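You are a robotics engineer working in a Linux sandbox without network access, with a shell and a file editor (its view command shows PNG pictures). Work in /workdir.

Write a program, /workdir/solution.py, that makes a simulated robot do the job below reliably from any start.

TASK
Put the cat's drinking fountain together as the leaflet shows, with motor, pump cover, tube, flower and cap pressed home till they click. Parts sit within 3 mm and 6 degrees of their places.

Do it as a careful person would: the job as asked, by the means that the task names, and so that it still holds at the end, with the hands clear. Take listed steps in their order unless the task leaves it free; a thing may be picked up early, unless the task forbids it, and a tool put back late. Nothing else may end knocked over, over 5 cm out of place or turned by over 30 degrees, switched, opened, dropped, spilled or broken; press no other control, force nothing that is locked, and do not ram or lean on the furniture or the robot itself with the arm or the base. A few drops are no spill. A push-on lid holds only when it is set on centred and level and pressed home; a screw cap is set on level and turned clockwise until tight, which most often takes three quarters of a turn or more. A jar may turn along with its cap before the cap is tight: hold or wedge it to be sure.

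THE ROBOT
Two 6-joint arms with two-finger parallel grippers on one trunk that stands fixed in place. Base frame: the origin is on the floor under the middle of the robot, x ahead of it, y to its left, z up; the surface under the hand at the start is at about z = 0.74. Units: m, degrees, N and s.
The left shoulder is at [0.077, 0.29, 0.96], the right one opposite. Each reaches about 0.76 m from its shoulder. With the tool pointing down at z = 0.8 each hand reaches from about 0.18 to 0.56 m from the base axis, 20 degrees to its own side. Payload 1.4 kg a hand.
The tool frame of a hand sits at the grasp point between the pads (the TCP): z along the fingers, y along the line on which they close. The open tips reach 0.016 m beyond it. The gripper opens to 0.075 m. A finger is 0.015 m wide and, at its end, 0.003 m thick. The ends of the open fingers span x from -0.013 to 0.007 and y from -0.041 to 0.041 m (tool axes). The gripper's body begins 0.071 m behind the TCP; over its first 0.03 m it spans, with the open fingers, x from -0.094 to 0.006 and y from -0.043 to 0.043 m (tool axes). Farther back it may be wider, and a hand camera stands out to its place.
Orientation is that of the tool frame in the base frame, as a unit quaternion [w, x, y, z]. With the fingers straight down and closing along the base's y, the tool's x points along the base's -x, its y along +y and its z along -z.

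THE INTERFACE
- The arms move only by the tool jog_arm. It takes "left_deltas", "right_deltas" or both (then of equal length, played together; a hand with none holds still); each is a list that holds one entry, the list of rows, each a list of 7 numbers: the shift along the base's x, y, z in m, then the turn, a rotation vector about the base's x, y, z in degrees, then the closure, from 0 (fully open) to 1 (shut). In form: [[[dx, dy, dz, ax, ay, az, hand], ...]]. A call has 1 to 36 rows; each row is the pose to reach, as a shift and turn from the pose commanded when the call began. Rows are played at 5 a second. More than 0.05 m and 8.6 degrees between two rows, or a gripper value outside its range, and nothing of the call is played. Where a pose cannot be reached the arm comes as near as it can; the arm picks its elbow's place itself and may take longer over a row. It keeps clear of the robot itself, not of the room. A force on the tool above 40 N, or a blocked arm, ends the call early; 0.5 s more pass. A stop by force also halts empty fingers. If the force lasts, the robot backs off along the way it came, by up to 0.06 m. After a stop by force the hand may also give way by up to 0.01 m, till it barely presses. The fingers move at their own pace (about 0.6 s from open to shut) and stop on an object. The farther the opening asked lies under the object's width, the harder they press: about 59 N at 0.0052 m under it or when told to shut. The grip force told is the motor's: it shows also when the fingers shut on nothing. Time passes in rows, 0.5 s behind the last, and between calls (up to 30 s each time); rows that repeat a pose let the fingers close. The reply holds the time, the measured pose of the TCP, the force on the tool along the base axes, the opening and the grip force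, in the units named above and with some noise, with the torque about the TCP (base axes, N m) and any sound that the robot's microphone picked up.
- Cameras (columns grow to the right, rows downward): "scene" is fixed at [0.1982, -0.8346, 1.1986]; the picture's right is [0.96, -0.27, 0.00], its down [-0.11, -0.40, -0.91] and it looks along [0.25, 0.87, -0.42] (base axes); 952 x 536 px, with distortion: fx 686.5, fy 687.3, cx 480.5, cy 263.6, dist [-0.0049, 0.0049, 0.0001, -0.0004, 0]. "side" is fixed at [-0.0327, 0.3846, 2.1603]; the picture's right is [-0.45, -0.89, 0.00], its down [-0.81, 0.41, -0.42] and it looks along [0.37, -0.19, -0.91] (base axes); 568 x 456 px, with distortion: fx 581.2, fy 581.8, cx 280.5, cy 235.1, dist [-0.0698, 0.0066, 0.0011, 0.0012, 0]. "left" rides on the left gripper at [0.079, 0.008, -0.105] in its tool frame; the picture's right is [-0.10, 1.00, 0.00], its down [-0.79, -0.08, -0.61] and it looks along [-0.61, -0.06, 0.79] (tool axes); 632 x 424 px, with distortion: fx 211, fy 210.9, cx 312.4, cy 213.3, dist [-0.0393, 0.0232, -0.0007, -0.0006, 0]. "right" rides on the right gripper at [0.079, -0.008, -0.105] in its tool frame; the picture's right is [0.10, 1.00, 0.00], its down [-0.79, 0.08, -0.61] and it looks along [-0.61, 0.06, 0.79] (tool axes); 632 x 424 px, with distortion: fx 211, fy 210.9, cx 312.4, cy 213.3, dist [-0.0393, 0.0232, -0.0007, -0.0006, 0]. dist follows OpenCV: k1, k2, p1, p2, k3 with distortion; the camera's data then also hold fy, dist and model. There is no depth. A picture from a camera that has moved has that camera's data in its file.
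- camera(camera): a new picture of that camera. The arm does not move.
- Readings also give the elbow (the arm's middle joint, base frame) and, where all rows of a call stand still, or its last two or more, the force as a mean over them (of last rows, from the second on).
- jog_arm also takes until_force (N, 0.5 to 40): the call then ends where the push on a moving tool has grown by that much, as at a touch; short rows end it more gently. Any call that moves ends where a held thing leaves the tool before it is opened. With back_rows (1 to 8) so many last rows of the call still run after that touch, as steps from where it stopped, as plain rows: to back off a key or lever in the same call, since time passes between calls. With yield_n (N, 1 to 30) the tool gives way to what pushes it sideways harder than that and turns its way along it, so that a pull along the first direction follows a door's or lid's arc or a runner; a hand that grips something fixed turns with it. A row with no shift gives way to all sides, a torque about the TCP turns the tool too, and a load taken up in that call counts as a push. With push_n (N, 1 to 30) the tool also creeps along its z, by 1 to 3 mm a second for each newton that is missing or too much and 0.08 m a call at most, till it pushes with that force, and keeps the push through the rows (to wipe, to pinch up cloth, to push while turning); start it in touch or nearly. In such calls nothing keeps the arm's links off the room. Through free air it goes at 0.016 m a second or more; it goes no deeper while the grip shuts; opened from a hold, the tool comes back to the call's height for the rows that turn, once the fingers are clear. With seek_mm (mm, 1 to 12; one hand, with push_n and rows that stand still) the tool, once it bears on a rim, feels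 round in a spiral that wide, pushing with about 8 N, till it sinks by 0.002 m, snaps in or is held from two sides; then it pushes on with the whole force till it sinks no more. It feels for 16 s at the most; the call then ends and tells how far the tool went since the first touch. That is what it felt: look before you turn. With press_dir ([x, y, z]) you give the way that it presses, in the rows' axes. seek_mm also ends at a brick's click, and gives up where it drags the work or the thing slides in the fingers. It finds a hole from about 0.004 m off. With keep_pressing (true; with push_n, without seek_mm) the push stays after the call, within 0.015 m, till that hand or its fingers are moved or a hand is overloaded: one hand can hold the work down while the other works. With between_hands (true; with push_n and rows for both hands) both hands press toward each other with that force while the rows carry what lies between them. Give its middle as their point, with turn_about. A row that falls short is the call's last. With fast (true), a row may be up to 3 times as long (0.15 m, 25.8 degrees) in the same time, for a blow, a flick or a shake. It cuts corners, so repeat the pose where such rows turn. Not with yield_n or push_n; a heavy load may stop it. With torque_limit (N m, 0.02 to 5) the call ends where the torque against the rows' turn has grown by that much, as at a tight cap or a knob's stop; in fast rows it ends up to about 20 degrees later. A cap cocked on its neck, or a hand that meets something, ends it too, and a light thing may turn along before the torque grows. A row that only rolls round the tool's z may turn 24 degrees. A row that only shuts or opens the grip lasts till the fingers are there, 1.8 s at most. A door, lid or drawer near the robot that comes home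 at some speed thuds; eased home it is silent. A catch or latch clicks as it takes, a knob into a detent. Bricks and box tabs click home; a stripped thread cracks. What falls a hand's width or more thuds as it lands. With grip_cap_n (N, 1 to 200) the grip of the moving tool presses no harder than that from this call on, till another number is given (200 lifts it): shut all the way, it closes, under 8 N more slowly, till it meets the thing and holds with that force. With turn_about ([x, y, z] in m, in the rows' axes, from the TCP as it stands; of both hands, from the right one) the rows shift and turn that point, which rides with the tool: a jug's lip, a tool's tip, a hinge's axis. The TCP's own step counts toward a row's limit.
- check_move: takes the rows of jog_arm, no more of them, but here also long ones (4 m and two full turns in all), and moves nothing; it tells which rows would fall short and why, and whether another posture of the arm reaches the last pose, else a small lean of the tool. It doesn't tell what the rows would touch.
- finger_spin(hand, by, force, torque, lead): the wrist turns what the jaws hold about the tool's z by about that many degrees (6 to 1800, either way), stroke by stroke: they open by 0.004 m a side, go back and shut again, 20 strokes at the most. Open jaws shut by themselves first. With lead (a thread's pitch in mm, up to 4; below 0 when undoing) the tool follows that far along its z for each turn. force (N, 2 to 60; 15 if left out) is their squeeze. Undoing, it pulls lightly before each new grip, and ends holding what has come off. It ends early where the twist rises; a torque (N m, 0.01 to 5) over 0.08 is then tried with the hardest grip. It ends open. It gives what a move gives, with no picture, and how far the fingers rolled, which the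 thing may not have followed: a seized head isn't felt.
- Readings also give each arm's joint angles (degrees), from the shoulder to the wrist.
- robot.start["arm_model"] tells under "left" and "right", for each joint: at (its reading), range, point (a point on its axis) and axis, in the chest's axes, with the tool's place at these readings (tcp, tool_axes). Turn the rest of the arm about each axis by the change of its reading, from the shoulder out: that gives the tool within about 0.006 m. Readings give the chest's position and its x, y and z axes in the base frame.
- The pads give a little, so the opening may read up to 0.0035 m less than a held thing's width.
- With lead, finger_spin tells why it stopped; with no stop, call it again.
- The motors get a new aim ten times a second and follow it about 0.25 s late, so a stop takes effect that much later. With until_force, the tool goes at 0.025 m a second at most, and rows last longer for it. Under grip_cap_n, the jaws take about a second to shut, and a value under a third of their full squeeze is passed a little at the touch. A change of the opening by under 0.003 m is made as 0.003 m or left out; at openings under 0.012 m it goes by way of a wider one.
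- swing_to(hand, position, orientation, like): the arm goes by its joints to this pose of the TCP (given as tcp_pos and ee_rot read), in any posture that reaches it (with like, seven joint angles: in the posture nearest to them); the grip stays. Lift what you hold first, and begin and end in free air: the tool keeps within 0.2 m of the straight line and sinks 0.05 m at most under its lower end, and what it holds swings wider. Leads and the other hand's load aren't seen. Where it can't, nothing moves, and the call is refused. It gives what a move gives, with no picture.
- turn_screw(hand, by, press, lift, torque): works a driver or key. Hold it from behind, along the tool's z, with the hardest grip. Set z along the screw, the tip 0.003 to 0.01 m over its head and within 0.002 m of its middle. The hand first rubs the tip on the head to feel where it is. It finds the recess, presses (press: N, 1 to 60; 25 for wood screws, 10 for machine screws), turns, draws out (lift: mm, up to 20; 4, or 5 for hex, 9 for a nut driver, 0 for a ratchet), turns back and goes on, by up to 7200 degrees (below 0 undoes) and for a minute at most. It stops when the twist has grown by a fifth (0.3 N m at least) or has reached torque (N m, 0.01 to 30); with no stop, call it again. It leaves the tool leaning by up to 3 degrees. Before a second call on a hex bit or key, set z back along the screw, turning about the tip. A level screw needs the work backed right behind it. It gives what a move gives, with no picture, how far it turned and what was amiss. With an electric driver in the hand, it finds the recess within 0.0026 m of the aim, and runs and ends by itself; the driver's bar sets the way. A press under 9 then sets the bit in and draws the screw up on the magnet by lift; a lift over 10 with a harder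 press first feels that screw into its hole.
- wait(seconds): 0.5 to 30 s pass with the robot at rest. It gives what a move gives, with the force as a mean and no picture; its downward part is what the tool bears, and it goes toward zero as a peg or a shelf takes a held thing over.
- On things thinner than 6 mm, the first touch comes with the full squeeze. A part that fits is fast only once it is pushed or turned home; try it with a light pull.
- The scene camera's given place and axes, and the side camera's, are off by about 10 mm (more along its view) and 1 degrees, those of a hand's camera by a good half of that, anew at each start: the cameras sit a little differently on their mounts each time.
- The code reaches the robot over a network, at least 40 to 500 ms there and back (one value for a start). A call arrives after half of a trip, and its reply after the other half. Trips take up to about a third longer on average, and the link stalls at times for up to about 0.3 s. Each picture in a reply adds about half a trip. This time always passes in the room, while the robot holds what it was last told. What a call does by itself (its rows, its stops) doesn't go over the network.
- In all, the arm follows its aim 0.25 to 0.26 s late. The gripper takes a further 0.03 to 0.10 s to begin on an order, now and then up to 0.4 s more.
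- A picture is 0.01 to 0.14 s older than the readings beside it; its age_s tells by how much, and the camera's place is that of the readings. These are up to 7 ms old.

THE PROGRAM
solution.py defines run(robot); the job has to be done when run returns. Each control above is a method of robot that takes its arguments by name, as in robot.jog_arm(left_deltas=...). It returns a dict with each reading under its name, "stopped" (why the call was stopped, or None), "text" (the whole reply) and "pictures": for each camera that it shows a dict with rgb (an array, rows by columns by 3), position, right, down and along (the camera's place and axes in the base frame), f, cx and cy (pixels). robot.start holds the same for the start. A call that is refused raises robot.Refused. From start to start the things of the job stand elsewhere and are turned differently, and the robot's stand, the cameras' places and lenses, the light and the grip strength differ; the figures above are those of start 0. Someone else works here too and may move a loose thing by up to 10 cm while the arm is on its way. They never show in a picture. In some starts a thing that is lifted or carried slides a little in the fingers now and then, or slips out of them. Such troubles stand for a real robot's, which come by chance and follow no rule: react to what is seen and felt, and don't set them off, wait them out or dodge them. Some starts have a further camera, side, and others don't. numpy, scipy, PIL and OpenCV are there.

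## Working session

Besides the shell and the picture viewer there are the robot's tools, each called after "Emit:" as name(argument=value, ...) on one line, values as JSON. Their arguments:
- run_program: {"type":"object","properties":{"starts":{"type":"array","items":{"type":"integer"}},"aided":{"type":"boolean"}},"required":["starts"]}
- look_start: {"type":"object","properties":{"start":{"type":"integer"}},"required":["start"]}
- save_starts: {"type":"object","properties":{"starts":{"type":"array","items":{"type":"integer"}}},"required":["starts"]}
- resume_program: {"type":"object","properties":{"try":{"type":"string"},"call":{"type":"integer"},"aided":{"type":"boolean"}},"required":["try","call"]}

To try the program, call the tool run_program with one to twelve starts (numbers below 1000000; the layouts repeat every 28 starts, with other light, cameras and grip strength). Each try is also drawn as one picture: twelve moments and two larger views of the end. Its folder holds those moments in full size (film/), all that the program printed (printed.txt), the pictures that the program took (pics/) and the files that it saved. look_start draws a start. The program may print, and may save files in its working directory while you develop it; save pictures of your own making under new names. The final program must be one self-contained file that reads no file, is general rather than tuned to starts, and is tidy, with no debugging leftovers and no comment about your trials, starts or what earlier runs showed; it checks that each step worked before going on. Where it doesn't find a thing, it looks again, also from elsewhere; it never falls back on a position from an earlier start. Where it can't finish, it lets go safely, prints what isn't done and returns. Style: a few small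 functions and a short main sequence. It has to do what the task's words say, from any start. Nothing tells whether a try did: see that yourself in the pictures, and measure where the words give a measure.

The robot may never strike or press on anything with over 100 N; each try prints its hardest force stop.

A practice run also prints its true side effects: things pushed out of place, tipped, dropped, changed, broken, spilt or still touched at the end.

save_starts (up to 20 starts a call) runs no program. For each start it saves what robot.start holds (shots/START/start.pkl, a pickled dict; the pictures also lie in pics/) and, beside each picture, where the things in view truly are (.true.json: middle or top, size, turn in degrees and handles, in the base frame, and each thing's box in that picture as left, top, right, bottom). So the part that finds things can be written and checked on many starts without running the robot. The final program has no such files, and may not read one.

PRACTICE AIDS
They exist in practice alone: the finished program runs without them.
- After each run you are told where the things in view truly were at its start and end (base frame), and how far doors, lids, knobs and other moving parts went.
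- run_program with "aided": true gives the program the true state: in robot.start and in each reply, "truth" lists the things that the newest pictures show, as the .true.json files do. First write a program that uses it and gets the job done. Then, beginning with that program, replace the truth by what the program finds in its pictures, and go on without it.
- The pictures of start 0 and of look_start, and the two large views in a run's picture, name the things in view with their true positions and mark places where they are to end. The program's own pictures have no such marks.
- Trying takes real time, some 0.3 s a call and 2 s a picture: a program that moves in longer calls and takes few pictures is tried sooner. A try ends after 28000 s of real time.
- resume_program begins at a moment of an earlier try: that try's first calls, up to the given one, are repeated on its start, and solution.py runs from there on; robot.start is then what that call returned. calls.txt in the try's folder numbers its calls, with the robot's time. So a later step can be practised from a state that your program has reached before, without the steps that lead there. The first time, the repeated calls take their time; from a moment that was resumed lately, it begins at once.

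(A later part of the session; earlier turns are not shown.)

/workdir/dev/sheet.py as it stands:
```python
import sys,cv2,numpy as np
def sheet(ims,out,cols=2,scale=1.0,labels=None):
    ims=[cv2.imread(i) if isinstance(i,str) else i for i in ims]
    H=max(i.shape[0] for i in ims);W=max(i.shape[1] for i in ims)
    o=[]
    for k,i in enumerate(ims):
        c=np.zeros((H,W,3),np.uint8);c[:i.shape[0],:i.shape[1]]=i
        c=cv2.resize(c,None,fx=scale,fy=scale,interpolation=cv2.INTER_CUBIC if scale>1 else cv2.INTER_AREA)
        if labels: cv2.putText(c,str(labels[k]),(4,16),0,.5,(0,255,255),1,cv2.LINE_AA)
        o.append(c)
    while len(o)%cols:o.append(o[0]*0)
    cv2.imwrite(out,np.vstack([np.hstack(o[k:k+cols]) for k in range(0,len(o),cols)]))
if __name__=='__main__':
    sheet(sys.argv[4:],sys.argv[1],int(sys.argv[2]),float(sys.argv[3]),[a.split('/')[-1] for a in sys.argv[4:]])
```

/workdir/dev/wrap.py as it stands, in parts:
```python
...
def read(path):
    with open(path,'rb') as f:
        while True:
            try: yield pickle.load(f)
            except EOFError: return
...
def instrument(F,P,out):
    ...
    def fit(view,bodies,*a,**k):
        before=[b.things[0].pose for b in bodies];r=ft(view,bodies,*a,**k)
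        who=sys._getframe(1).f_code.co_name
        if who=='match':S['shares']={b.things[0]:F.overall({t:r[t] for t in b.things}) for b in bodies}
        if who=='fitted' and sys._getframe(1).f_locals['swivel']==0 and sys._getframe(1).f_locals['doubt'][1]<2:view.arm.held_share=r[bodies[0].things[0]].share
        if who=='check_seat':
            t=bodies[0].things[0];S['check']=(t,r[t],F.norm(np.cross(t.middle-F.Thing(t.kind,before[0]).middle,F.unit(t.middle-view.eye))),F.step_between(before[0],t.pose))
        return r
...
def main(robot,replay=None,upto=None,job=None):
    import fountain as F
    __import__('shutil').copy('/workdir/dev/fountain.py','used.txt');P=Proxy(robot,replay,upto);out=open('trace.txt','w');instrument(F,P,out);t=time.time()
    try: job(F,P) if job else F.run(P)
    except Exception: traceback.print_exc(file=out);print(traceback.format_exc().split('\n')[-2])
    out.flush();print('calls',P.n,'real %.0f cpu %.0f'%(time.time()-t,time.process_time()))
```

```bash
cd /workdir/dev; python - <<'E'
s=open('wrap.py').read()
a="sys._getframe(1).f_locals['doubt'][1]<2"
assert a in s
open('wrap.py','w').write(s.replace(a,"sys._getframe(1).f_locals['play'][0]<2 and not sys._getframe(1).f_locals['slide']"))
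E
cat > pre.py <<'E'
# pre-flight: the wrapper and the program on a logged run, as far as its calls stay the same
import lab,wrap,os,sys
os.makedirs('/tmp/pre',exist_ok=True);os.chdir('/tmp/pre')
try:wrap.main(None,'/workdir/runs/%s/log.pkl'%sys.argv[1],int(sys.argv[2]))
except wrap.End as e:print('end',e)
print(open('trace.txt').read()[-400:])
E
timeout 400 env PYTHONPATH=/workdir/dev:$PYTHONPATH python pre.py 036_start124 130; rm -rf ../runs/037_*/log.pkl; df -h /workdir | tail -1
```

```text
end upto
1.4  2.7 -0.  -0.1 -0.1]   basi 186/76
#127    jog l steer [306.8 204.  790.1] lag [-0.   0.3 -0.7] F 0.4 w 55.8 
#128   look l corr [-0.1 -0.6 -0.1 -0.1 -0.1 -0.1]   basi 141/95
#129    jog l steer [306.8 203.6 764.7] lag [-0.5  0.5 -0.7] F 0.8 w 55.8 
#130   look l corr [-0.1 -0.1  0.3 -0.  -0.  -0.1]   basi 131/82
#131    jog l set_fingers [306.6 203.5 764.9] lag [-0.5  0.5 -0.7] F 0.8 w 55.8 

/dev/vda        252G   34G   48G  42% /
```

Emit:
run_program(starts=[117,128,131,133,136,137,138,139], aided=true)

```text
start 117: the program ran to its end; ended at 1467 s after 829 calls; force stops 0; side effects: none; picture: runs/038_start117/film.png
truly, at the start (base frame, m): fountain basin middle [0.517, 0.021, 0.775], turned -98.0 degrees; pump rotor middle [0.37, 0.472, 0.754], turned 122.0 degrees; pump sleeve middle [0.391, 0.178, 0.756], turned 96.0 degrees; level float middle [0.6, 0.162, 0.749], turned 53.0 degrees; mineral cartridge middle [0.39, -0.031, 0.761], turned -62.0 degrees; filter holder middle [0.55, 0.353, 0.753], turned -97.0 degrees; carbon filter middle [0.488, 0.161, 0.748], turned -41.0 degrees; carbon filter middle [0.413, -0.299, 0.748], turned 120.0 degrees; carbon filter middle [0.577, -0.113, 0.748], turned 124.0 degrees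; carbon filter middle [0.373, 0.029, 0.748], turned -103.0 degrees; drinking dish middle [0.545, -0.24, 0.757], turned -90.0 degrees; pump motor middle [0.344, 0.106, 0.755], turned -173.0 degrees; pump cover middle [0.41, 0.396, 0.757], turned 27.0 degrees; riser tube middle [0.395, 0.254, 0.752], turned 58.0 degrees; flower spout middle [0.379, -0.124, 0.753], turned -123.0 degrees; bubbler cap middle [0.506, -0.113, 0.748], turned 171.0 degrees
truly, at the end (base frame, m): fountain basin middle [0.476, 0.043, 0.775], turned -95.0 degrees; pump rotor middle [0.476, 0.044, 0.775], turned 69.0 degrees; pump sleeve middle [0.475, 0.043, 0.771], turned 116.0 degrees; level float middle [0.48, 0.093, 0.757], turned -13.0 degrees; mineral cartridge middle [0.472, -0.006, 0.769], turned 25.0 degrees; filter holder middle [0.477, 0.044, 0.813], turned -95.0 degrees; carbon filter middle [0.517, 0.077, 0.811], turned 119.0 degrees; carbon filter middle [0.442, 0.086, 0.811], turned 162.0 degrees; carbon filter middle [0.512, 0.003, 0.811], turned 118.0 degrees; carbon filter middle [0.435, 0.009, 0.811], turned -138.0 degrees; drinking dish middle [0.477, 0.044, 0.83], turned -95.0 degrees; pump motor middle [0.476, 0.043, 0.763], turned 166.0 degrees; pump cover middle [0.476, 0.043, 0.789], turned -38.0 degrees; riser tube middle [0.476, 0.043, 0.832], turned 44.0 degrees; flower spout middle [0.476, 0.043, 0.871], turned -103.0 degrees; bubbler cap middle [0.476, 0.043, 0.884], turned -164.0 degrees
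The fountain is put together.
calls 829 real 1188 cpu 70

start 128: the program ran to its end; ended at 1713 s after 1005 calls; force stops 0; side effects: none; picture: runs/038_start128/film.png
truly, at the start (base frame, m): fountain basin middle [0.59, 0.026, 0.775], turned -125.0 degrees; pump rotor middle [0.486, 0.529, 0.754], turned 142.0 degrees; pump sleeve middle [0.456, 0.285, 0.756], turned 170.0 degrees; level float middle [0.645, 0.2, 0.749], turned -141.0 degrees; mineral cartridge middle [0.475, -0.174, 0.761], turned 175.0 degrees; filter holder middle [0.606, 0.383, 0.753], turned 96.0 degrees; carbon filter middle [0.436, -0.088, 0.748], turned -175.0 degrees; carbon filter middle [0.542, -0.202, 0.748], turned 99.0 degrees; carbon filter middle [0.628, -0.149, 0.748], turned -35.0 degrees; carbon filter middle [0.573, 0.247, 0.748], turned 85.0 degrees; drinking dish middle [0.717, -0.303, 0.757], turned 64.0 degrees; pump motor middle [0.455, 0.392, 0.755], turned -28.0 degrees; pump cover middle [0.434, 0.009, 0.757], turned -126.0 degrees; riser tube middle [0.41, 0.123, 0.752], turned -107.0 degrees; flower spout middle [0.485, 0.201, 0.753], turned 162.0 degrees; bubbler cap middle [0.464, -0.263, 0.748], turned 48.0 degrees
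truly, at the end (base frame, m): fountain basin middle [0.487, 0.062, 0.775], turned -123.0 degrees; pump rotor middle [0.486, 0.063, 0.775], turned 86.0 degrees; pump sleeve middle [0.487, 0.061, 0.771], turned 91.0 degrees; level float middle [0.513, 0.104, 0.757], turned -84.0 degrees; mineral cartridge middle [0.46, 0.021, 0.769], turned -141.0 degrees; filter holder middle [0.486, 0.063, 0.813], turned 57.0 degrees; carbon filter middle [0.538, 0.074, 0.811], turned 155.0 degrees; carbon filter middle [0.434, 0.051, 0.811], turned 96.0 degrees; carbon filter middle [0.497, 0.01, 0.811], turned 38.0 degrees; carbon filter middle [0.475, 0.116, 0.811], turned 7.0 degrees; drinking dish middle [0.486, 0.063, 0.83], turned 57.0 degrees; pump motor middle [0.487, 0.062, 0.763], turned -106.0 degrees; pump cover middle [0.487, 0.062, 0.789], turned -159.0 degrees; riser tube middle [0.487, 0.062, 0.832], turned -59.0 degrees; flower spout middle [0.487, 0.062, 0.871], turned 153.0 degrees; bubbler cap middle [0.487, 0.062, 0.884], turned 90.0 degrees
Trying again: something has been moved
Trying again: the filter does not go into its seat
The fountain is put together.
calls 1005 real 1446 cpu 82

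start 131: the program ran to its end; ended at 1420 s after 853 calls; force stops 0; side effects: none; picture: runs/038_start131/film.png
truly, at the start (base frame, m): fountain basin middle [0.445, 0.089, 0.775], turned -4.0 degrees; pump rotor middle [0.371, 0.234, 0.754], turned -170.0 degrees; pump sleeve middle [0.438, 0.402, 0.756], turned -19.0 degrees; level float middle [0.424, -0.116, 0.749], turned 100.0 degrees; mineral cartridge middle [0.414, -0.032, 0.761], turned -8.0 degrees; filter holder middle [0.582, 0.445, 0.753], turned -80.0 degrees; carbon filter middle [0.287, 0.078, 0.748], turned 94.0 degrees; carbon filter middle [0.554, -0.127, 0.748], turned -6.0 degrees; carbon filter middle [0.534, -0.041, 0.748], turned 85.0 degrees; carbon filter middle [0.31, -0.049, 0.748], turned 37.0 degrees; drinking dish middle [0.618, -0.317, 0.757], turned 148.0 degrees; pump motor middle [0.434, 0.244, 0.755], turned -6.0 degrees; pump cover middle [0.529, 0.218, 0.757], turned 18.0 degrees; riser tube middle [0.382, 0.503, 0.752], turned -115.0 degrees; flower spout middle [0.417, -0.323, 0.753], turned 77.0 degrees; bubbler cap middle [0.361, -0.201, 0.748], turned 173.0 degrees
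truly, at the end (base frame, m): fountain basin middle [0.445, 0.089, 0.775], turned -4.0 degrees; pump rotor middle [0.446, 0.09, 0.775], turned 159.0 degrees; pump sleeve middle [0.446, 0.09, 0.771], turned -84.0 degrees; level float middle [0.395, 0.093, 0.757], turned 151.0 degrees; mineral cartridge middle [0.496, 0.084, 0.769], turned 77.0 degrees; filter holder middle [0.446, 0.089, 0.813], turned 175.0 degrees; carbon filter middle [0.41, 0.13, 0.811], turned 105.0 degrees; carbon filter middle [0.404, 0.054, 0.811], turned 20.0 degrees; carbon filter middle [0.487, 0.125, 0.811], turned -56.0 degrees; carbon filter middle [0.48, 0.048, 0.811], turned 48.0 degrees; drinking dish middle [0.446, 0.09, 0.83], turned 175.0 degrees; pump motor middle [0.445, 0.089, 0.763], turned -25.0 degrees; pump cover middle [0.445, 0.089, 0.789], turned -92.0 degrees; riser tube middle [0.445, 0.089, 0.832], turned 39.0 degrees; flower spout middle [0.445, 0.089, 0.871], turned 122.0 degrees; bubbler cap middle [0.445, 0.089, 0.884], turned -161.0 degrees
The fountain is put together.
calls 853 real 1230 cpu 68

start 133: the program ran to its end; ended at 3079 s after 1764 calls; force stops 0; side effects: none; picture: runs/038_start133/film.png
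truly, at the start (base frame, m): fountain basin middle [0.661, -0.005, 0.775], turned 100.0 degrees; pump rotor middle [0.503, 0.297, 0.754], turned -49.0 degrees; pump sleeve middle [0.676, 0.146, 0.756], turned -61.0 degrees; level float middle [0.561, -0.437, 0.749], turned -7.0 degrees; mineral cartridge middle [0.55, -0.166, 0.761], turned 103.0 degrees; filter holder middle [0.659, 0.283, 0.753], turned 95.0 degrees; carbon filter middle [0.501, -0.07, 0.748], turned 51.0 degrees; carbon filter middle [0.683, -0.185, 0.748], turned 13.0 degrees; carbon filter middle [0.482, 0.021, 0.748], turned 42.0 degrees; carbon filter middle [0.482, 0.091, 0.748], turned -168.0 degrees; drinking dish middle [0.727, -0.372, 0.757], turned -69.0 degrees; pump motor middle [0.458, 0.37, 0.755], turned -91.0 degrees; pump cover middle [0.533, 0.454, 0.757], turned 130.0 degrees; riser tube middle [0.475, 0.189, 0.752], turned 80.0 degrees; flower spout middle [0.556, -0.298, 0.753], turned 144.0 degrees; bubbler cap middle [0.456, -0.332, 0.748], turned -5.0 degrees
truly, at the end (base frame, m): fountain basin middle [0.526, 0.022, 0.775], turned 94.0 degrees; pump rotor middle [0.526, 0.021, 0.775], turned -72.0 degrees; pump sleeve middle [0.526, 0.022, 0.771], turned -88.0 degrees; level float middle [0.529, -0.028, 0.757], turned 88.0 degrees; mineral cartridge middle [0.523, 0.072, 0.769], turned 61.0 degrees; filter holder middle [0.527, 0.021, 0.813], turned 94.0 degrees; carbon filter middle [0.492, -0.02, 0.811], turned 70.0 degrees; carbon filter middle [0.562, 0.061, 0.811], turned 16.0 degrees; carbon filter middle [0.486, 0.056, 0.811], turned 31.0 degrees; carbon filter middle [0.568, -0.014, 0.811], turned -163.0 degrees; drinking dish middle [0.527, 0.021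, 0.83], turned 4.0 degrees; pump motor middle [0.526, 0.022, 0.763], turned -132.0 degrees; pump cover middle [0.526, 0.021, 0.79], turned 82.0 degrees; riser tube middle [0.526, 0.021, 0.833], turned 76.0 degrees; flower spout middle [0.526, 0.021, 0.872], turned 171.0 degrees; bubbler cap middle [0.526, 0.021, 0.885], turned 17.0 degrees
Trying again: the basin is not where it was
Trying again: the left arm was stopped
Trying again: the left arm was stopped
Not fitted: cap
calls 1764 real 2933 cpu 102

start 136: the program ran to its end; ended at 2081 s after 945 calls; force stops 0; side effects: none; picture: runs/038_start136/film.png
truly, at the start (base frame, m): fountain basin middle [0.567, -0.062, 0.775], turned -96.0 degrees; pump rotor middle [0.411, 0.393, 0.754], turned 155.0 degrees; pump sleeve middle [0.55, 0.082, 0.756], turned 115.0 degrees; level float middle [0.43, -0.263, 0.749], turned -113.0 degrees; mineral cartridge middle [0.456, -0.191, 0.761], turned 17.0 degrees; filter holder middle [0.716, 0.299, 0.753], turned -71.0 degrees; carbon filter middle [0.492, -0.353, 0.748], turned -106.0 degrees; carbon filter middle [0.636, -0.24, 0.748], turned -59.0 degrees; carbon filter middle [0.474, -0.433, 0.748], turned -154.0 degrees; carbon filter middle [0.648, 0.079, 0.748], turned 7.0 degrees; drinking dish middle [0.665, -0.449, 0.757], turned -30.0 degrees; pump motor middle [0.555, 0.213, 0.755], turned -52.0 degrees; pump cover middle [0.474, 0.372, 0.757], turned 27.0 degrees; riser tube middle [0.453, 0.088, 0.752], turned 118.0 degrees; flower spout middle [0.413, -0.056, 0.753], turned -150.0 degrees; bubbler cap middle [0.44, -0.501, 0.748], turned 46.0 degrees
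truly, at the end (base frame, m): fountain basin middle [0.485, 0.027, 0.775], turned -100.0 degrees; pump rotor middle [0.485, 0.028, 0.775], turned 109.0 degrees; pump sleeve middle [0.485, 0.027, 0.771], turned 106.0 degrees; level float middle [0.494, 0.076, 0.757], turned -139.0 degrees; mineral cartridge middle [0.477, -0.022, 0.769], turned 81.0 degrees; filter holder middle [0.486, 0.026, 0.813], turned -101.0 degrees; carbon filter middle [0.442, -0.004, 0.811], turned -69.0 degrees; carbon filter middle [0.455, 0.07, 0.811], turned -39.0 degrees; carbon filter middle [0.517, -0.019, 0.811], turned -105.0 degrees; carbon filter middle [0.596, 0.103, 0.748], turned 18.0 degrees; drinking dish middle [0.665, -0.449, 0.757], turned -30.0 degrees; pump motor middle [0.485, 0.027, 0.763], turned -77.0 degrees; pump cover middle [0.485, 0.027, 0.789], turned -27.0 degrees; riser tube middle [0.485, 0.027, 0.832], turned 27.0 degrees; flower spout middle [0.54, -0.246, 0.753], turned -172.0 degrees; bubbler cap middle [0.44, -0.501, 0.748], turned 46.0 degrees
Trying again: the filter is not where it was
Trying again: the filter is out of reach
Trying again: the filter is out of reach
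Trying again: the filter is out of reach
Trying again: the filter is out of reach
Trying again: the filter is out of reach
Trying again: the filter is out of reach
Trying again: the filter is out of reach
Trying again: the filter is out of reach
Trying again: the filter is out of reach
Trying again: the filter is out of reach
Trying again: the filter is out of reach
Trying again: the filter is out of reach
Trying again: the filter is out of reach
Trying again: the filter is out of reach
Trying again: the filter is out of reach
Trying again: the filter is out of reach
Trying again: the filter is out of reach
Trying again: the filter is out of reach
Not fitted: filter, dish, flower, cap
calls 945 real 1450 cpu 191

start 137: the program ran to its end; ended at 1748 s after 845 calls; force stops 0; side effects: none; picture: runs/038_start137/film.png
truly, at the start (base frame, m): fountain basin middle [0.558, -0.045, 0.775], turned -86.0 degrees; pump rotor middle [0.396, 0.385, 0.754], turned -48.0 degrees; pump sleeve middle [0.503, 0.092, 0.756], turned -91.0 degrees; level float middle [0.422, -0.179, 0.749], turned 135.0 degrees; mineral cartridge middle [0.398, -0.124, 0.761], turned 150.0 degrees; filter holder middle [0.59, 0.316, 0.753], turned 115.0 degrees; carbon filter middle [0.338, 0.014, 0.748], turned -116.0 degrees; carbon filter middle [0.56, -0.229, 0.748], turned -128.0 degrees; carbon filter middle [0.539, 0.164, 0.748], turned 1.0 degrees; carbon filter middle [0.585, 0.099, 0.748], turned 93.0 degrees; drinking dish middle [0.579, -0.449, 0.757], turned 86.0 degrees; pump motor middle [0.415, 0.071, 0.755], turned 58.0 degrees; pump cover middle [0.373, 0.234, 0.757], turned 96.0 degrees; riser tube middle [0.402, 0.152, 0.752], turned -6.0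 degrees; flower spout middle [0.434, -0.338, 0.753], turned 79.0 degrees; bubbler cap middle [0.466, -0.249, 0.748], turned -18.0 degrees
truly, at the end (base frame, m): fountain basin middle [0.468, -0.049, 0.775], turned -90.0 degrees; pump rotor middle [0.467, -0.049, 0.775], turned -105.0 degrees; pump sleeve middle [0.467, -0.049, 0.771], turned -109.0 degrees; level float middle [0.467, 0.001, 0.757], turned -164.0 degrees; mineral cartridge middle [0.469, -0.098, 0.769], turned -148.0 degrees; filter holder middle [0.468, -0.05, 0.813], turned 90.0 degrees; carbon filter middle [0.506, -0.088, 0.811], turned -116.0 degrees; carbon filter middle [0.43, -0.089, 0.811], turned -173.0 degrees; carbon filter middle [0.431, -0.012, 0.811], turned -29.0 degrees; carbon filter middle [0.505, -0.012, 0.811], turned 62.0 degrees; drinking dish middle [0.469, -0.05, 0.83], turned 91.0 degrees; pump motor middle [0.468, -0.049, 0.763], turned 33.0 degrees; pump cover middle [0.468, -0.049, 0.789], turned 67.0 degrees; riser tube middle [0.468, -0.049, 0.832], turned -47.0 degrees; flower spout middle [0.468, -0.049, 0.871], turned 112.0 degrees; bubbler cap middle [0.468, -0.049, 0.884], turned 27.0 degrees
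Trying again: the left arm was stopped
Trying again: the sleeve is not where it was
The fountain is put together.
calls 845 real 1350 cpu 74

start 138: the program ran to its end; ended at 1487 s after 945 calls; force stops 1, the hardest at 40 N; side effects: none; picture: runs/038_start138/film.png
truly, at the start (base frame, m): fountain basin middle [0.638, 0.009, 0.775], turned 79.0 degrees; pump rotor middle [0.485, 0.11, 0.754], turned -90.0 degrees; pump sleeve middle [0.471, 0.04, 0.756], turned 125.0 degrees; level float middle [0.493, -0.07, 0.749], turned -88.0 degrees; mineral cartridge middle [0.49, -0.405, 0.761], turned 138.0 degrees; filter holder middle [0.65, 0.37, 0.753], turned 35.0 degrees; carbon filter middle [0.481, -0.144, 0.748], turned 77.0 degrees; carbon filter middle [0.647, -0.48, 0.748], turned 31.0 degrees; carbon filter middle [0.628, -0.128, 0.748], turned 14.0 degrees; carbon filter middle [0.696, 0.181, 0.748], turned -104.0 degrees; drinking dish middle [0.627, -0.266, 0.757], turned -85.0 degrees; pump motor middle [0.443, 0.236, 0.755], turned 43.0 degrees; pump cover middle [0.547, 0.212, 0.757], turned -35.0 degrees; riser tube middle [0.555, 0.146, 0.752], turned 14.0 degrees; flower spout middle [0.481, -0.266, 0.753], turned -86.0 degrees; bubbler cap middle [0.55, -0.423, 0.748], turned 138.0 degrees
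truly, at the end (base frame, m): fountain basin middle [0.518, 0.068, 0.775], turned 80.0 degrees; pump rotor middle [0.518, 0.069, 0.775], turned -84.0 degrees; pump sleeve middle [0.518, 0.069, 0.771], turned 100.0 degrees; level float middle [0.509, 0.019, 0.757], turned -38.0 degrees; mineral cartridge middle [0.527, 0.117, 0.769], turned 126.0 degrees; filter holder middle [0.519, 0.068, 0.813], turned -10.0 degrees; carbon filter middle [0.475, 0.036, 0.811], turned 98.0 degrees; carbon filter middle [0.564, 0.099, 0.811], turned 37.0 degrees; carbon filter middle [0.55, 0.024, 0.811], turned 34.0 degrees; carbon filter middle [0.489, 0.112, 0.811], turned -127.0 degrees; drinking dish middle [0.519, 0.069, 0.83], turned -100.0 degrees; pump motor middle [0.518, 0.068, 0.763], turned 34.0 degrees; pump cover middle [0.518, 0.068, 0.789], turned -60.0 degrees; riser tube middle [0.518, 0.068, 0.832], turned 106.0 degrees; flower spout middle [0.518, 0.068, 0.871], turned -63.0 degrees; bubbler cap middle [0.518, 0.068, 0.884], turned -157.0 degrees
Trying again: the left arm was stopped
The fountain is put together.
calls 945 real 1199 cpu 76

start 139: the program ran to its end; ended at 1730 s after 1020 calls; force stops 0; side effects: none; picture: runs/038_start139/film.png
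truly, at the start (base frame, m): fountain basin middle [0.5, 0.199, 0.775], turned 89.0 degrees; pump rotor middle [0.446, 0.426, 0.754], turned 98.0 degrees; pump sleeve middle [0.438, 0.341, 0.756], turned 74.0 degrees; level float middle [0.447, -0.265, 0.749], turned -93.0 degrees; mineral cartridge middle [0.48, -0.058, 0.761], turned 158.0 degrees; filter holder middle [0.566, 0.482, 0.753], turned 173.0 degrees; carbon filter middle [0.366, -0.269, 0.748], turned 108.0 degrees; carbon filter middle [0.412, -0.1, 0.748], turned -75.0 degrees; carbon filter middle [0.53, 0.071, 0.748], turned -104.0 degrees; carbon filter middle [0.36, 0.253, 0.748], turned -128.0 degrees; drinking dish middle [0.562, -0.182, 0.757], turned -86.0 degrees; pump motor middle [0.374, 0.182, 0.755], turned 161.0 degrees; pump cover middle [0.449, 0.064, 0.757], turned 140.0 degrees; riser tube middle [0.421, 0.519, 0.752], turned 123.0 degrees; flower spout middle [0.404, -0.184, 0.753], turned -50.0 degrees; bubbler cap middle [0.383, 0.061, 0.748], turned 57.0 degrees
truly, at the end (base frame, m): fountain basin middle [0.5, 0.199, 0.775], turned 89.0 degrees; pump rotor middle [0.499, 0.199, 0.775], turned 58.0 degrees; pump sleeve middle [0.5, 0.199, 0.771], turned 72.0 degrees; level float middle [0.499, 0.149, 0.757], turned 87.0 degrees; mineral cartridge middle [0.501, 0.249, 0.769], turned 111.0 degrees; filter holder middle [0.499, 0.2, 0.813], turned 89.0 degrees; carbon filter middle [0.46, 0.162, 0.811], turned -132.0 degrees; carbon filter middle [0.537, 0.161, 0.811], turned -106.0 degrees; carbon filter middle [0.538, 0.237, 0.811], turned -105.0 degrees; carbon filter middle [0.461, 0.237, 0.811], turned 111.0 degrees; drinking dish middle [0.498, 0.199, 0.83],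 turned -1.0 degrees; pump motor middle [0.5, 0.199, 0.763], turned 145.0 degrees; pump cover middle [0.499, 0.199, 0.789], turned 158.0 degrees; riser tube middle [0.499, 0.199, 0.833], turned 80.0 degrees; flower spout middle [0.499, 0.199, 0.871], turned -6.0 degrees; bubbler cap middle [0.499, 0.199, 0.884], turned 70.0 degrees
Trying again: the filter holder does not go into its seat
The fountain is put together.
calls 1020 real 1593 cpu 73
```

```bash
cd /workdir/runs; for r in 038_start133 038_start137 038_start138 038_start128 038_start139; do echo == $r; grep "TROUBLE\|LOSE\|ASTRAY\|LET_GO\|heard\|PRESS_ON" $r/trace.txt | sed 's/ lag .*heard/ heard/; s/ relerr.*tilt//' | cut -c1-110 | head -42; done
```

```text
== 038_start133
#136 LOSE basin [521.2  29.4 774.5] true off [ 3.8 -7.4  0.5]
#136 TROUBLE Trouble the basin is not where it was
#136 LET_GO  left
#148 LOSE motor [484. 424. 755.] true off [ 0. -5.  1.]
#159 LOSE motor [483.  422.3 755. ] true off [ 1.  -3.3  0. ]
#204    jog l press [519.   25.1 773.6] heard: snap
#282    jog l press [520.1  24.1 793.5] heard: snap
#323 TROUBLE Trouble the left arm was stopped
#323 LET_GO  left
#324 LOSE sleeve [596.3 453.8 814.6] true off [ 19.7   4.2 -58.6]
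#329 LOSE sleeve [614.5 460.8 756. ] true off [ 1.5 -2.8  0. ]
#421 TROUBLE Trouble the left arm was stopped
#421 LET_GO  left
#422 LOSE tube [463.8 151.  832.8] true off [ 15.2  50.  -54.8]
#489 PRESS_ON  tube[524.4  20.9 831.7]
#505    jog l press [520.8  23.  811.6] heard: snap
#1013 PRESS_ON  flower[522.5  18.8 871.3]
#1041    jog l press [515.6  23.8 889.1] heard: snap
#1074    jog r sink [523.9  19.7 905.5] heard: pop
#1175 PRESS_ON  cap[523.9  18.3 884.2]
#1204    jog l press [515.5  22.8 905.4] heard: snap
#1217 PRESS_ON  cap[522.6  17.2 884.2]
#1251 PRESS_ON  cap[522.9  17.3 884.2]
#1279 PRESS_ON  cap[523.3  16.7 884.2]
#1312 PRESS_ON  cap[523.1  16.7 884.2]
#1341 PRESS_ON  cap[523.1  16.5 884.2]
#1379 PRESS_ON  cap[523.   17.3 884.2]
#1408 PRESS_ON  cap[523.4  16.2 884.2]
#1439 PRESS_ON  cap[524.1  16.7 884.2]
#1468 PRESS_ON  cap[523.5  16.5 884.2]
#1497 PRESS_ON  cap[523.7  16.1 884.2]
#1526 PRESS_ON  cap[523.   16.3 884.2]
#1556 PRESS_ON  cap[523.7  17.1 884.2]
#1584 PRESS_ON  cap[524.   16.6 884.2]
#1611 PRESS_ON  cap[522.9  16.3 884.2]
#1641 PRESS_ON  cap[524.1  16.8 884.2]
#1668 PRESS_ON  cap[523.8  16.  884.2]
#1699 PRESS_ON  cap[523.5  15.5 884.2]
#1729 PRESS_ON  cap[523.1  16.1 884.2]
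== 038_start137
#73 TROUBLE Trouble the left arm was stopped
#73 LET_GO  left
#74 LOSE motor [411.8  70.4 772.7] true off [  3.2  -0.4 -17.7]
#81 LOSE motor [412.8  72.5 755. ] true off [2.2 1.5 0. ]
#126    jog r press [462.8 -53.2 772.9] heard: snap
#233    jog l press [461.7 -46.  795. ] heard: snap
#243 LOSE sleeve [501.2  92.  755.7] true off [-69.2  -3.    0.3]
#243 TROUBLE Trouble the sleeve is not where it was
#246 LOSE sleeve [429.5  89.3 756. ] true off [ 2.5 -0.3  0. ]
#365 PRESS_ON  tube[465.5 -50.4 832.1]
#382    jog r press [461.7 -51.9 810.2] heard: snap
#755 PRESS_ON  flower[464.3 -50.3 871.5]
#774    jog r press [461.2 -53.5 890. ] heard: snap
#823 PRESS_ON  cap[463.3 -49.4 884.2]
#838    jog r press [458.6 -51.1 907.4] heard: snap
== 038_start138
#147    jog l press [511.8  70.3 773.9] heard: snap
#231    jog l press [513.3  69.9 795.3] heard: snap
#370 PRESS_ON  tube[514.2  67.8 832.1]
#384    jog l press [510.3  70.4 812. ] heard: snap
#859 PRESS_ON  flower[515.3  63.9 871.3]
#882    jog l press [512.7  67.2 892.2] heard: snap stopped in row 2 (left hand): the force on the tool passed
#882 TROUBLE Trouble the left arm was stopped
#920 PRESS_ON  cap[515.3  66.8 884.1]
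#938    jog l press [508.8  68.  906.1] heard: snap
== 038_start128
#83 TROUBLE Moved something has been moved
#165    jog l press [484.2  62.  773.7] heard: snap
#232    jog l press [483.7  64.2 794.9] heard: snap
#377 PRESS_ON  tube[487.5  62.2 832. ]
#393    jog l press [483.3  64.2 811.6] heard: snap
#732 TROUBLE Trouble the filter does not go into its seat
#732 LET_GO  left
#743 LOSE filter [456.  396.  748.4] true off [ 1.  -2.   0.6]
#750 LOSE filter [456.5 394.2 748.4] true off [ 0.5 -0.2 -0.4]
#920 PRESS_ON  flower[486.5  63.3 871.3]
#936    jog l press [481.8  63.3 890.1] heard: snap
#979 PRESS_ON  cap[486.2  60.5 884. ]
#997    jog l press [483.1  64.7 905.9] heard: snap
== 038_start139
#64    jog l press [493.5 201.7 774.7] heard: snap
#139    jog l press [497.3 200.7 794.1] heard: snap
#247 PRESS_ON  tube[497.4 200.1 832.2]
#262    jog l press [497.  200.3 810.7] heard: snap
#536 TROUBLE Trouble the filter holder does not go into its seat
#536 LET_GO  left
#549 LOSE filter holder [512.  564.  753.3] true off [ 4.  -1.  -0.3]
#938    jog l sink [488.6 204.2 894.7] heard: pop
#939    jog l sink [491.6 203.7 894.2] heard: snap
#945 PRESS_ON  flower[497.6 203.9 871.5]
#959    jog l press [496.1 203.  890.5] heard: snap
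#998 PRESS_ON  cap[498.  202.8 884.2]
#1013    jog l press [496.7 203.8 906.6] heard: snap
```

```bash
cd /workdir; ls runs | tail -10; wc -l src/*; cd dev; ./q 038_start133 1055 1085 200
```

```text
037_start138
037_start139
038_start117
038_start128
038_start131
038_start133
038_start136
038_start137
038_start138
038_start139
  110 src/a_geometry.py
  261 src/b_parts.py
  201 src/c_view.py
  171 src/d_find.py
  210 src/e_arm.py
   59 src/f_survey.py
  108 src/g_clear.py
  164 src/h_world.py
  237 src/i_plan.py
  396 src/j_act.py
  120 src/k_main.py
 2037 total
#1055 r steer [447.3 -336. 762.4] L[-1.8 0.8 -2.1] F 1.2 w 38.4 
#1056 r steer [446.5 -335.1 760.] L[-1.7 0.9 -1.2] F 0.6 w 38.4 
#1057 @r [0. -0.1 -0.1 0.1 0.1 0.] basi 161/98 cap 55/65
#1058 r set_fingers [446.3 -335. 759.6] L[-1.5 0.7 -0.8] F 0.3 w 20.7 
#1059 r pick [446. -335.5 778.9] L[-1.1 1.2 -0.1] F -1.1 w 20.7 e[0.1 -6.8 0.5] f18.9/19 t0.5/0
#1060 @r [0. -0.2 -0.4 -0. 0.2 -0.] h0.75 e[0.1 -6.2 0.2] f19.2/19 t0.5/0 basi 126/98
#1060 INSERT right [0. 0. 136.]
#1060 ENTER right [-0. 0. 136.]
#1061 r travel [518. 10.3 924.8] L[-0.8 0.5 -0.8] F -0.8 w 20.7 e[1.3 -6.9 -2.] f165.4/163 t0.9/0
#1062 @r [0.3 -4. -0.2 -0.1 0.1 -0.] h0.70 e[0.9 2. -1.8] f165.2/163 t1.1/0 basi 501/78
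#1063 r steer [517.4 14.9 916.5] L[0.6 -0.4 -0.7] F -0.2 w 20.7 e[2.7 0.4 -1.7] f157.1/155 t0.6/1
#1064 @r [0.3 -0.5 -0.3 -0. 0.1 -0.] h0.70 e[1.9 1.7 -1.4] f156.8/155 t0.9/1 basi 471/73
#1065 r steer [518.1 15.6 907.3] L[0.1 -0.8 -0.2] F -0.2 w 20.7 e[1.5 1.4 -1.6] f148.0/146 t0.4/1
#1066 r steer [517.4 14.5 906.2] L[0.2 -0. 1.3] F 0.3 w 20.7 e[1.2 1.6 -1.4] f146.8/145 t0.7/1
#1067 r steer [517.5 14.6 907.6] L[0.2 0.6 1.4] F -0.5 w 20.7 e[1.1 2.4 -1.9] f148.3/146 t0.5/1
#1068 r steer [517.6 14.7 907.7] L[0.1 1.1 1.4] F -0.4 w 20.7 e[1. 2.3 -2.] f148.4/146 t0.5/1
#1069 @r [-0.3 0.4 -0.7 -0.1 -0. 0.] h0.77 e[1.8 1.4 -1.4] f147.8/146 t1.2/1 basi 477/73
#1070 r steer [517.4 15.1 908.] L[0.6 0.7 1.] F 0.3 w 20.7 e[1.6 1.4 -1.4] f148.8/147 t0.7/1
#1071 r steer [518.4 14.5 907.6] L[0.1 0.7 1.] F -0.0 w 20.7 e[0.5 1.8 -1.1] f148.5/147 t0.3/1
#1072 @r [-0.2 0.3 0.3 0.1 -0. 0.] h0.73 e[1.2 1.2 -1.4] f148.8/147 t0.6/1 basi 477/71
#1072 SINK right 136 6
#1073 r sink [519.9 14.8 904.9] L[-1.7 0.7 -2.3] F 3.5 w 20.7 e[1.3 2.2 -0.4] f145.8/144 t0.3/2
#1074 r sink [523.9 19.7 905.5] L[-5.8 -4.3 -6.2] F 5.1 w 20.7 e[3.1 1. -0.2] f146.6/146 t1.4/4 heard: pop
#1075 r sink [522.1 18.9 903.8] L[-15.6 -11.3 -14.4] F 8.8 w 20.7 e[3.8 0.9 1.5] f144.9/145 t1.4/4
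#1076 r sink [521. 16.6 902.4] L[-22.8 -14.7 -21.3] F 12.2 w 20.7 e[4.1 3.3 3.] f143.4/145 t1.0/4
#1077 r unload [521.3 16.5 904.6] L[-11.6 -6.8 -10.7] F 5.5 w 20.7 e[2.8 2.4 0.8] f145.6/145 t0.7/3
#1078 r unload [522.7 17.7 905.9] L[-4.9 -2.5 -4.] F 2.1 w 20.7 e[2.4 1.2 -0.6] f147.0/146 t0.9/3
#1079 r relax [525.8 18. 906.] L[-3.1 -0.4 -4.1] F 1.4 w 20.7 e[1.4 1.8 -0.5] f147.0/146 t0.5/2
#1080 @r [-0.1 0.1 0.5 0. -0.3 0.] h0.73 e[1.7 1.6 -1.2] f147.6/146 t0.3/2 basi 444/72
#1081 r enter [523.8 17.2 906.9] L[-1.2 0.5 -0.7] F -0.3 w 20.7 e[1.7 1.6 -1.6] f148.0/146 t1.0/1
#1082 r steer [520.5 15.3 911.3] L[-1.8 0.4 0.2] F 0.1 w 20.7 e[2. 1.6 -2.] f152.4/150 t0.9/1
#1083 r steer [518.6 15.6 911.4] L[-0.5 0. 1.2] F -0.1 w 20.7 e[2.8 0.2 -2.1] f152.5/150 t0.4/2
#1084 r steer [519.8 15.3 913.8] L[-0.4 -0.2 -0.3] F -0.3 w 20.7 e[2.6 1.4 -1.5] f155.0/153 t0.3/2
#1085 r steer [519.5 15.1 912.5] L[-0. -0. -0.5] F -0.2 w 20.7 e[2.9 0.7 -1.2] f153.6/151 t0.5/2
```

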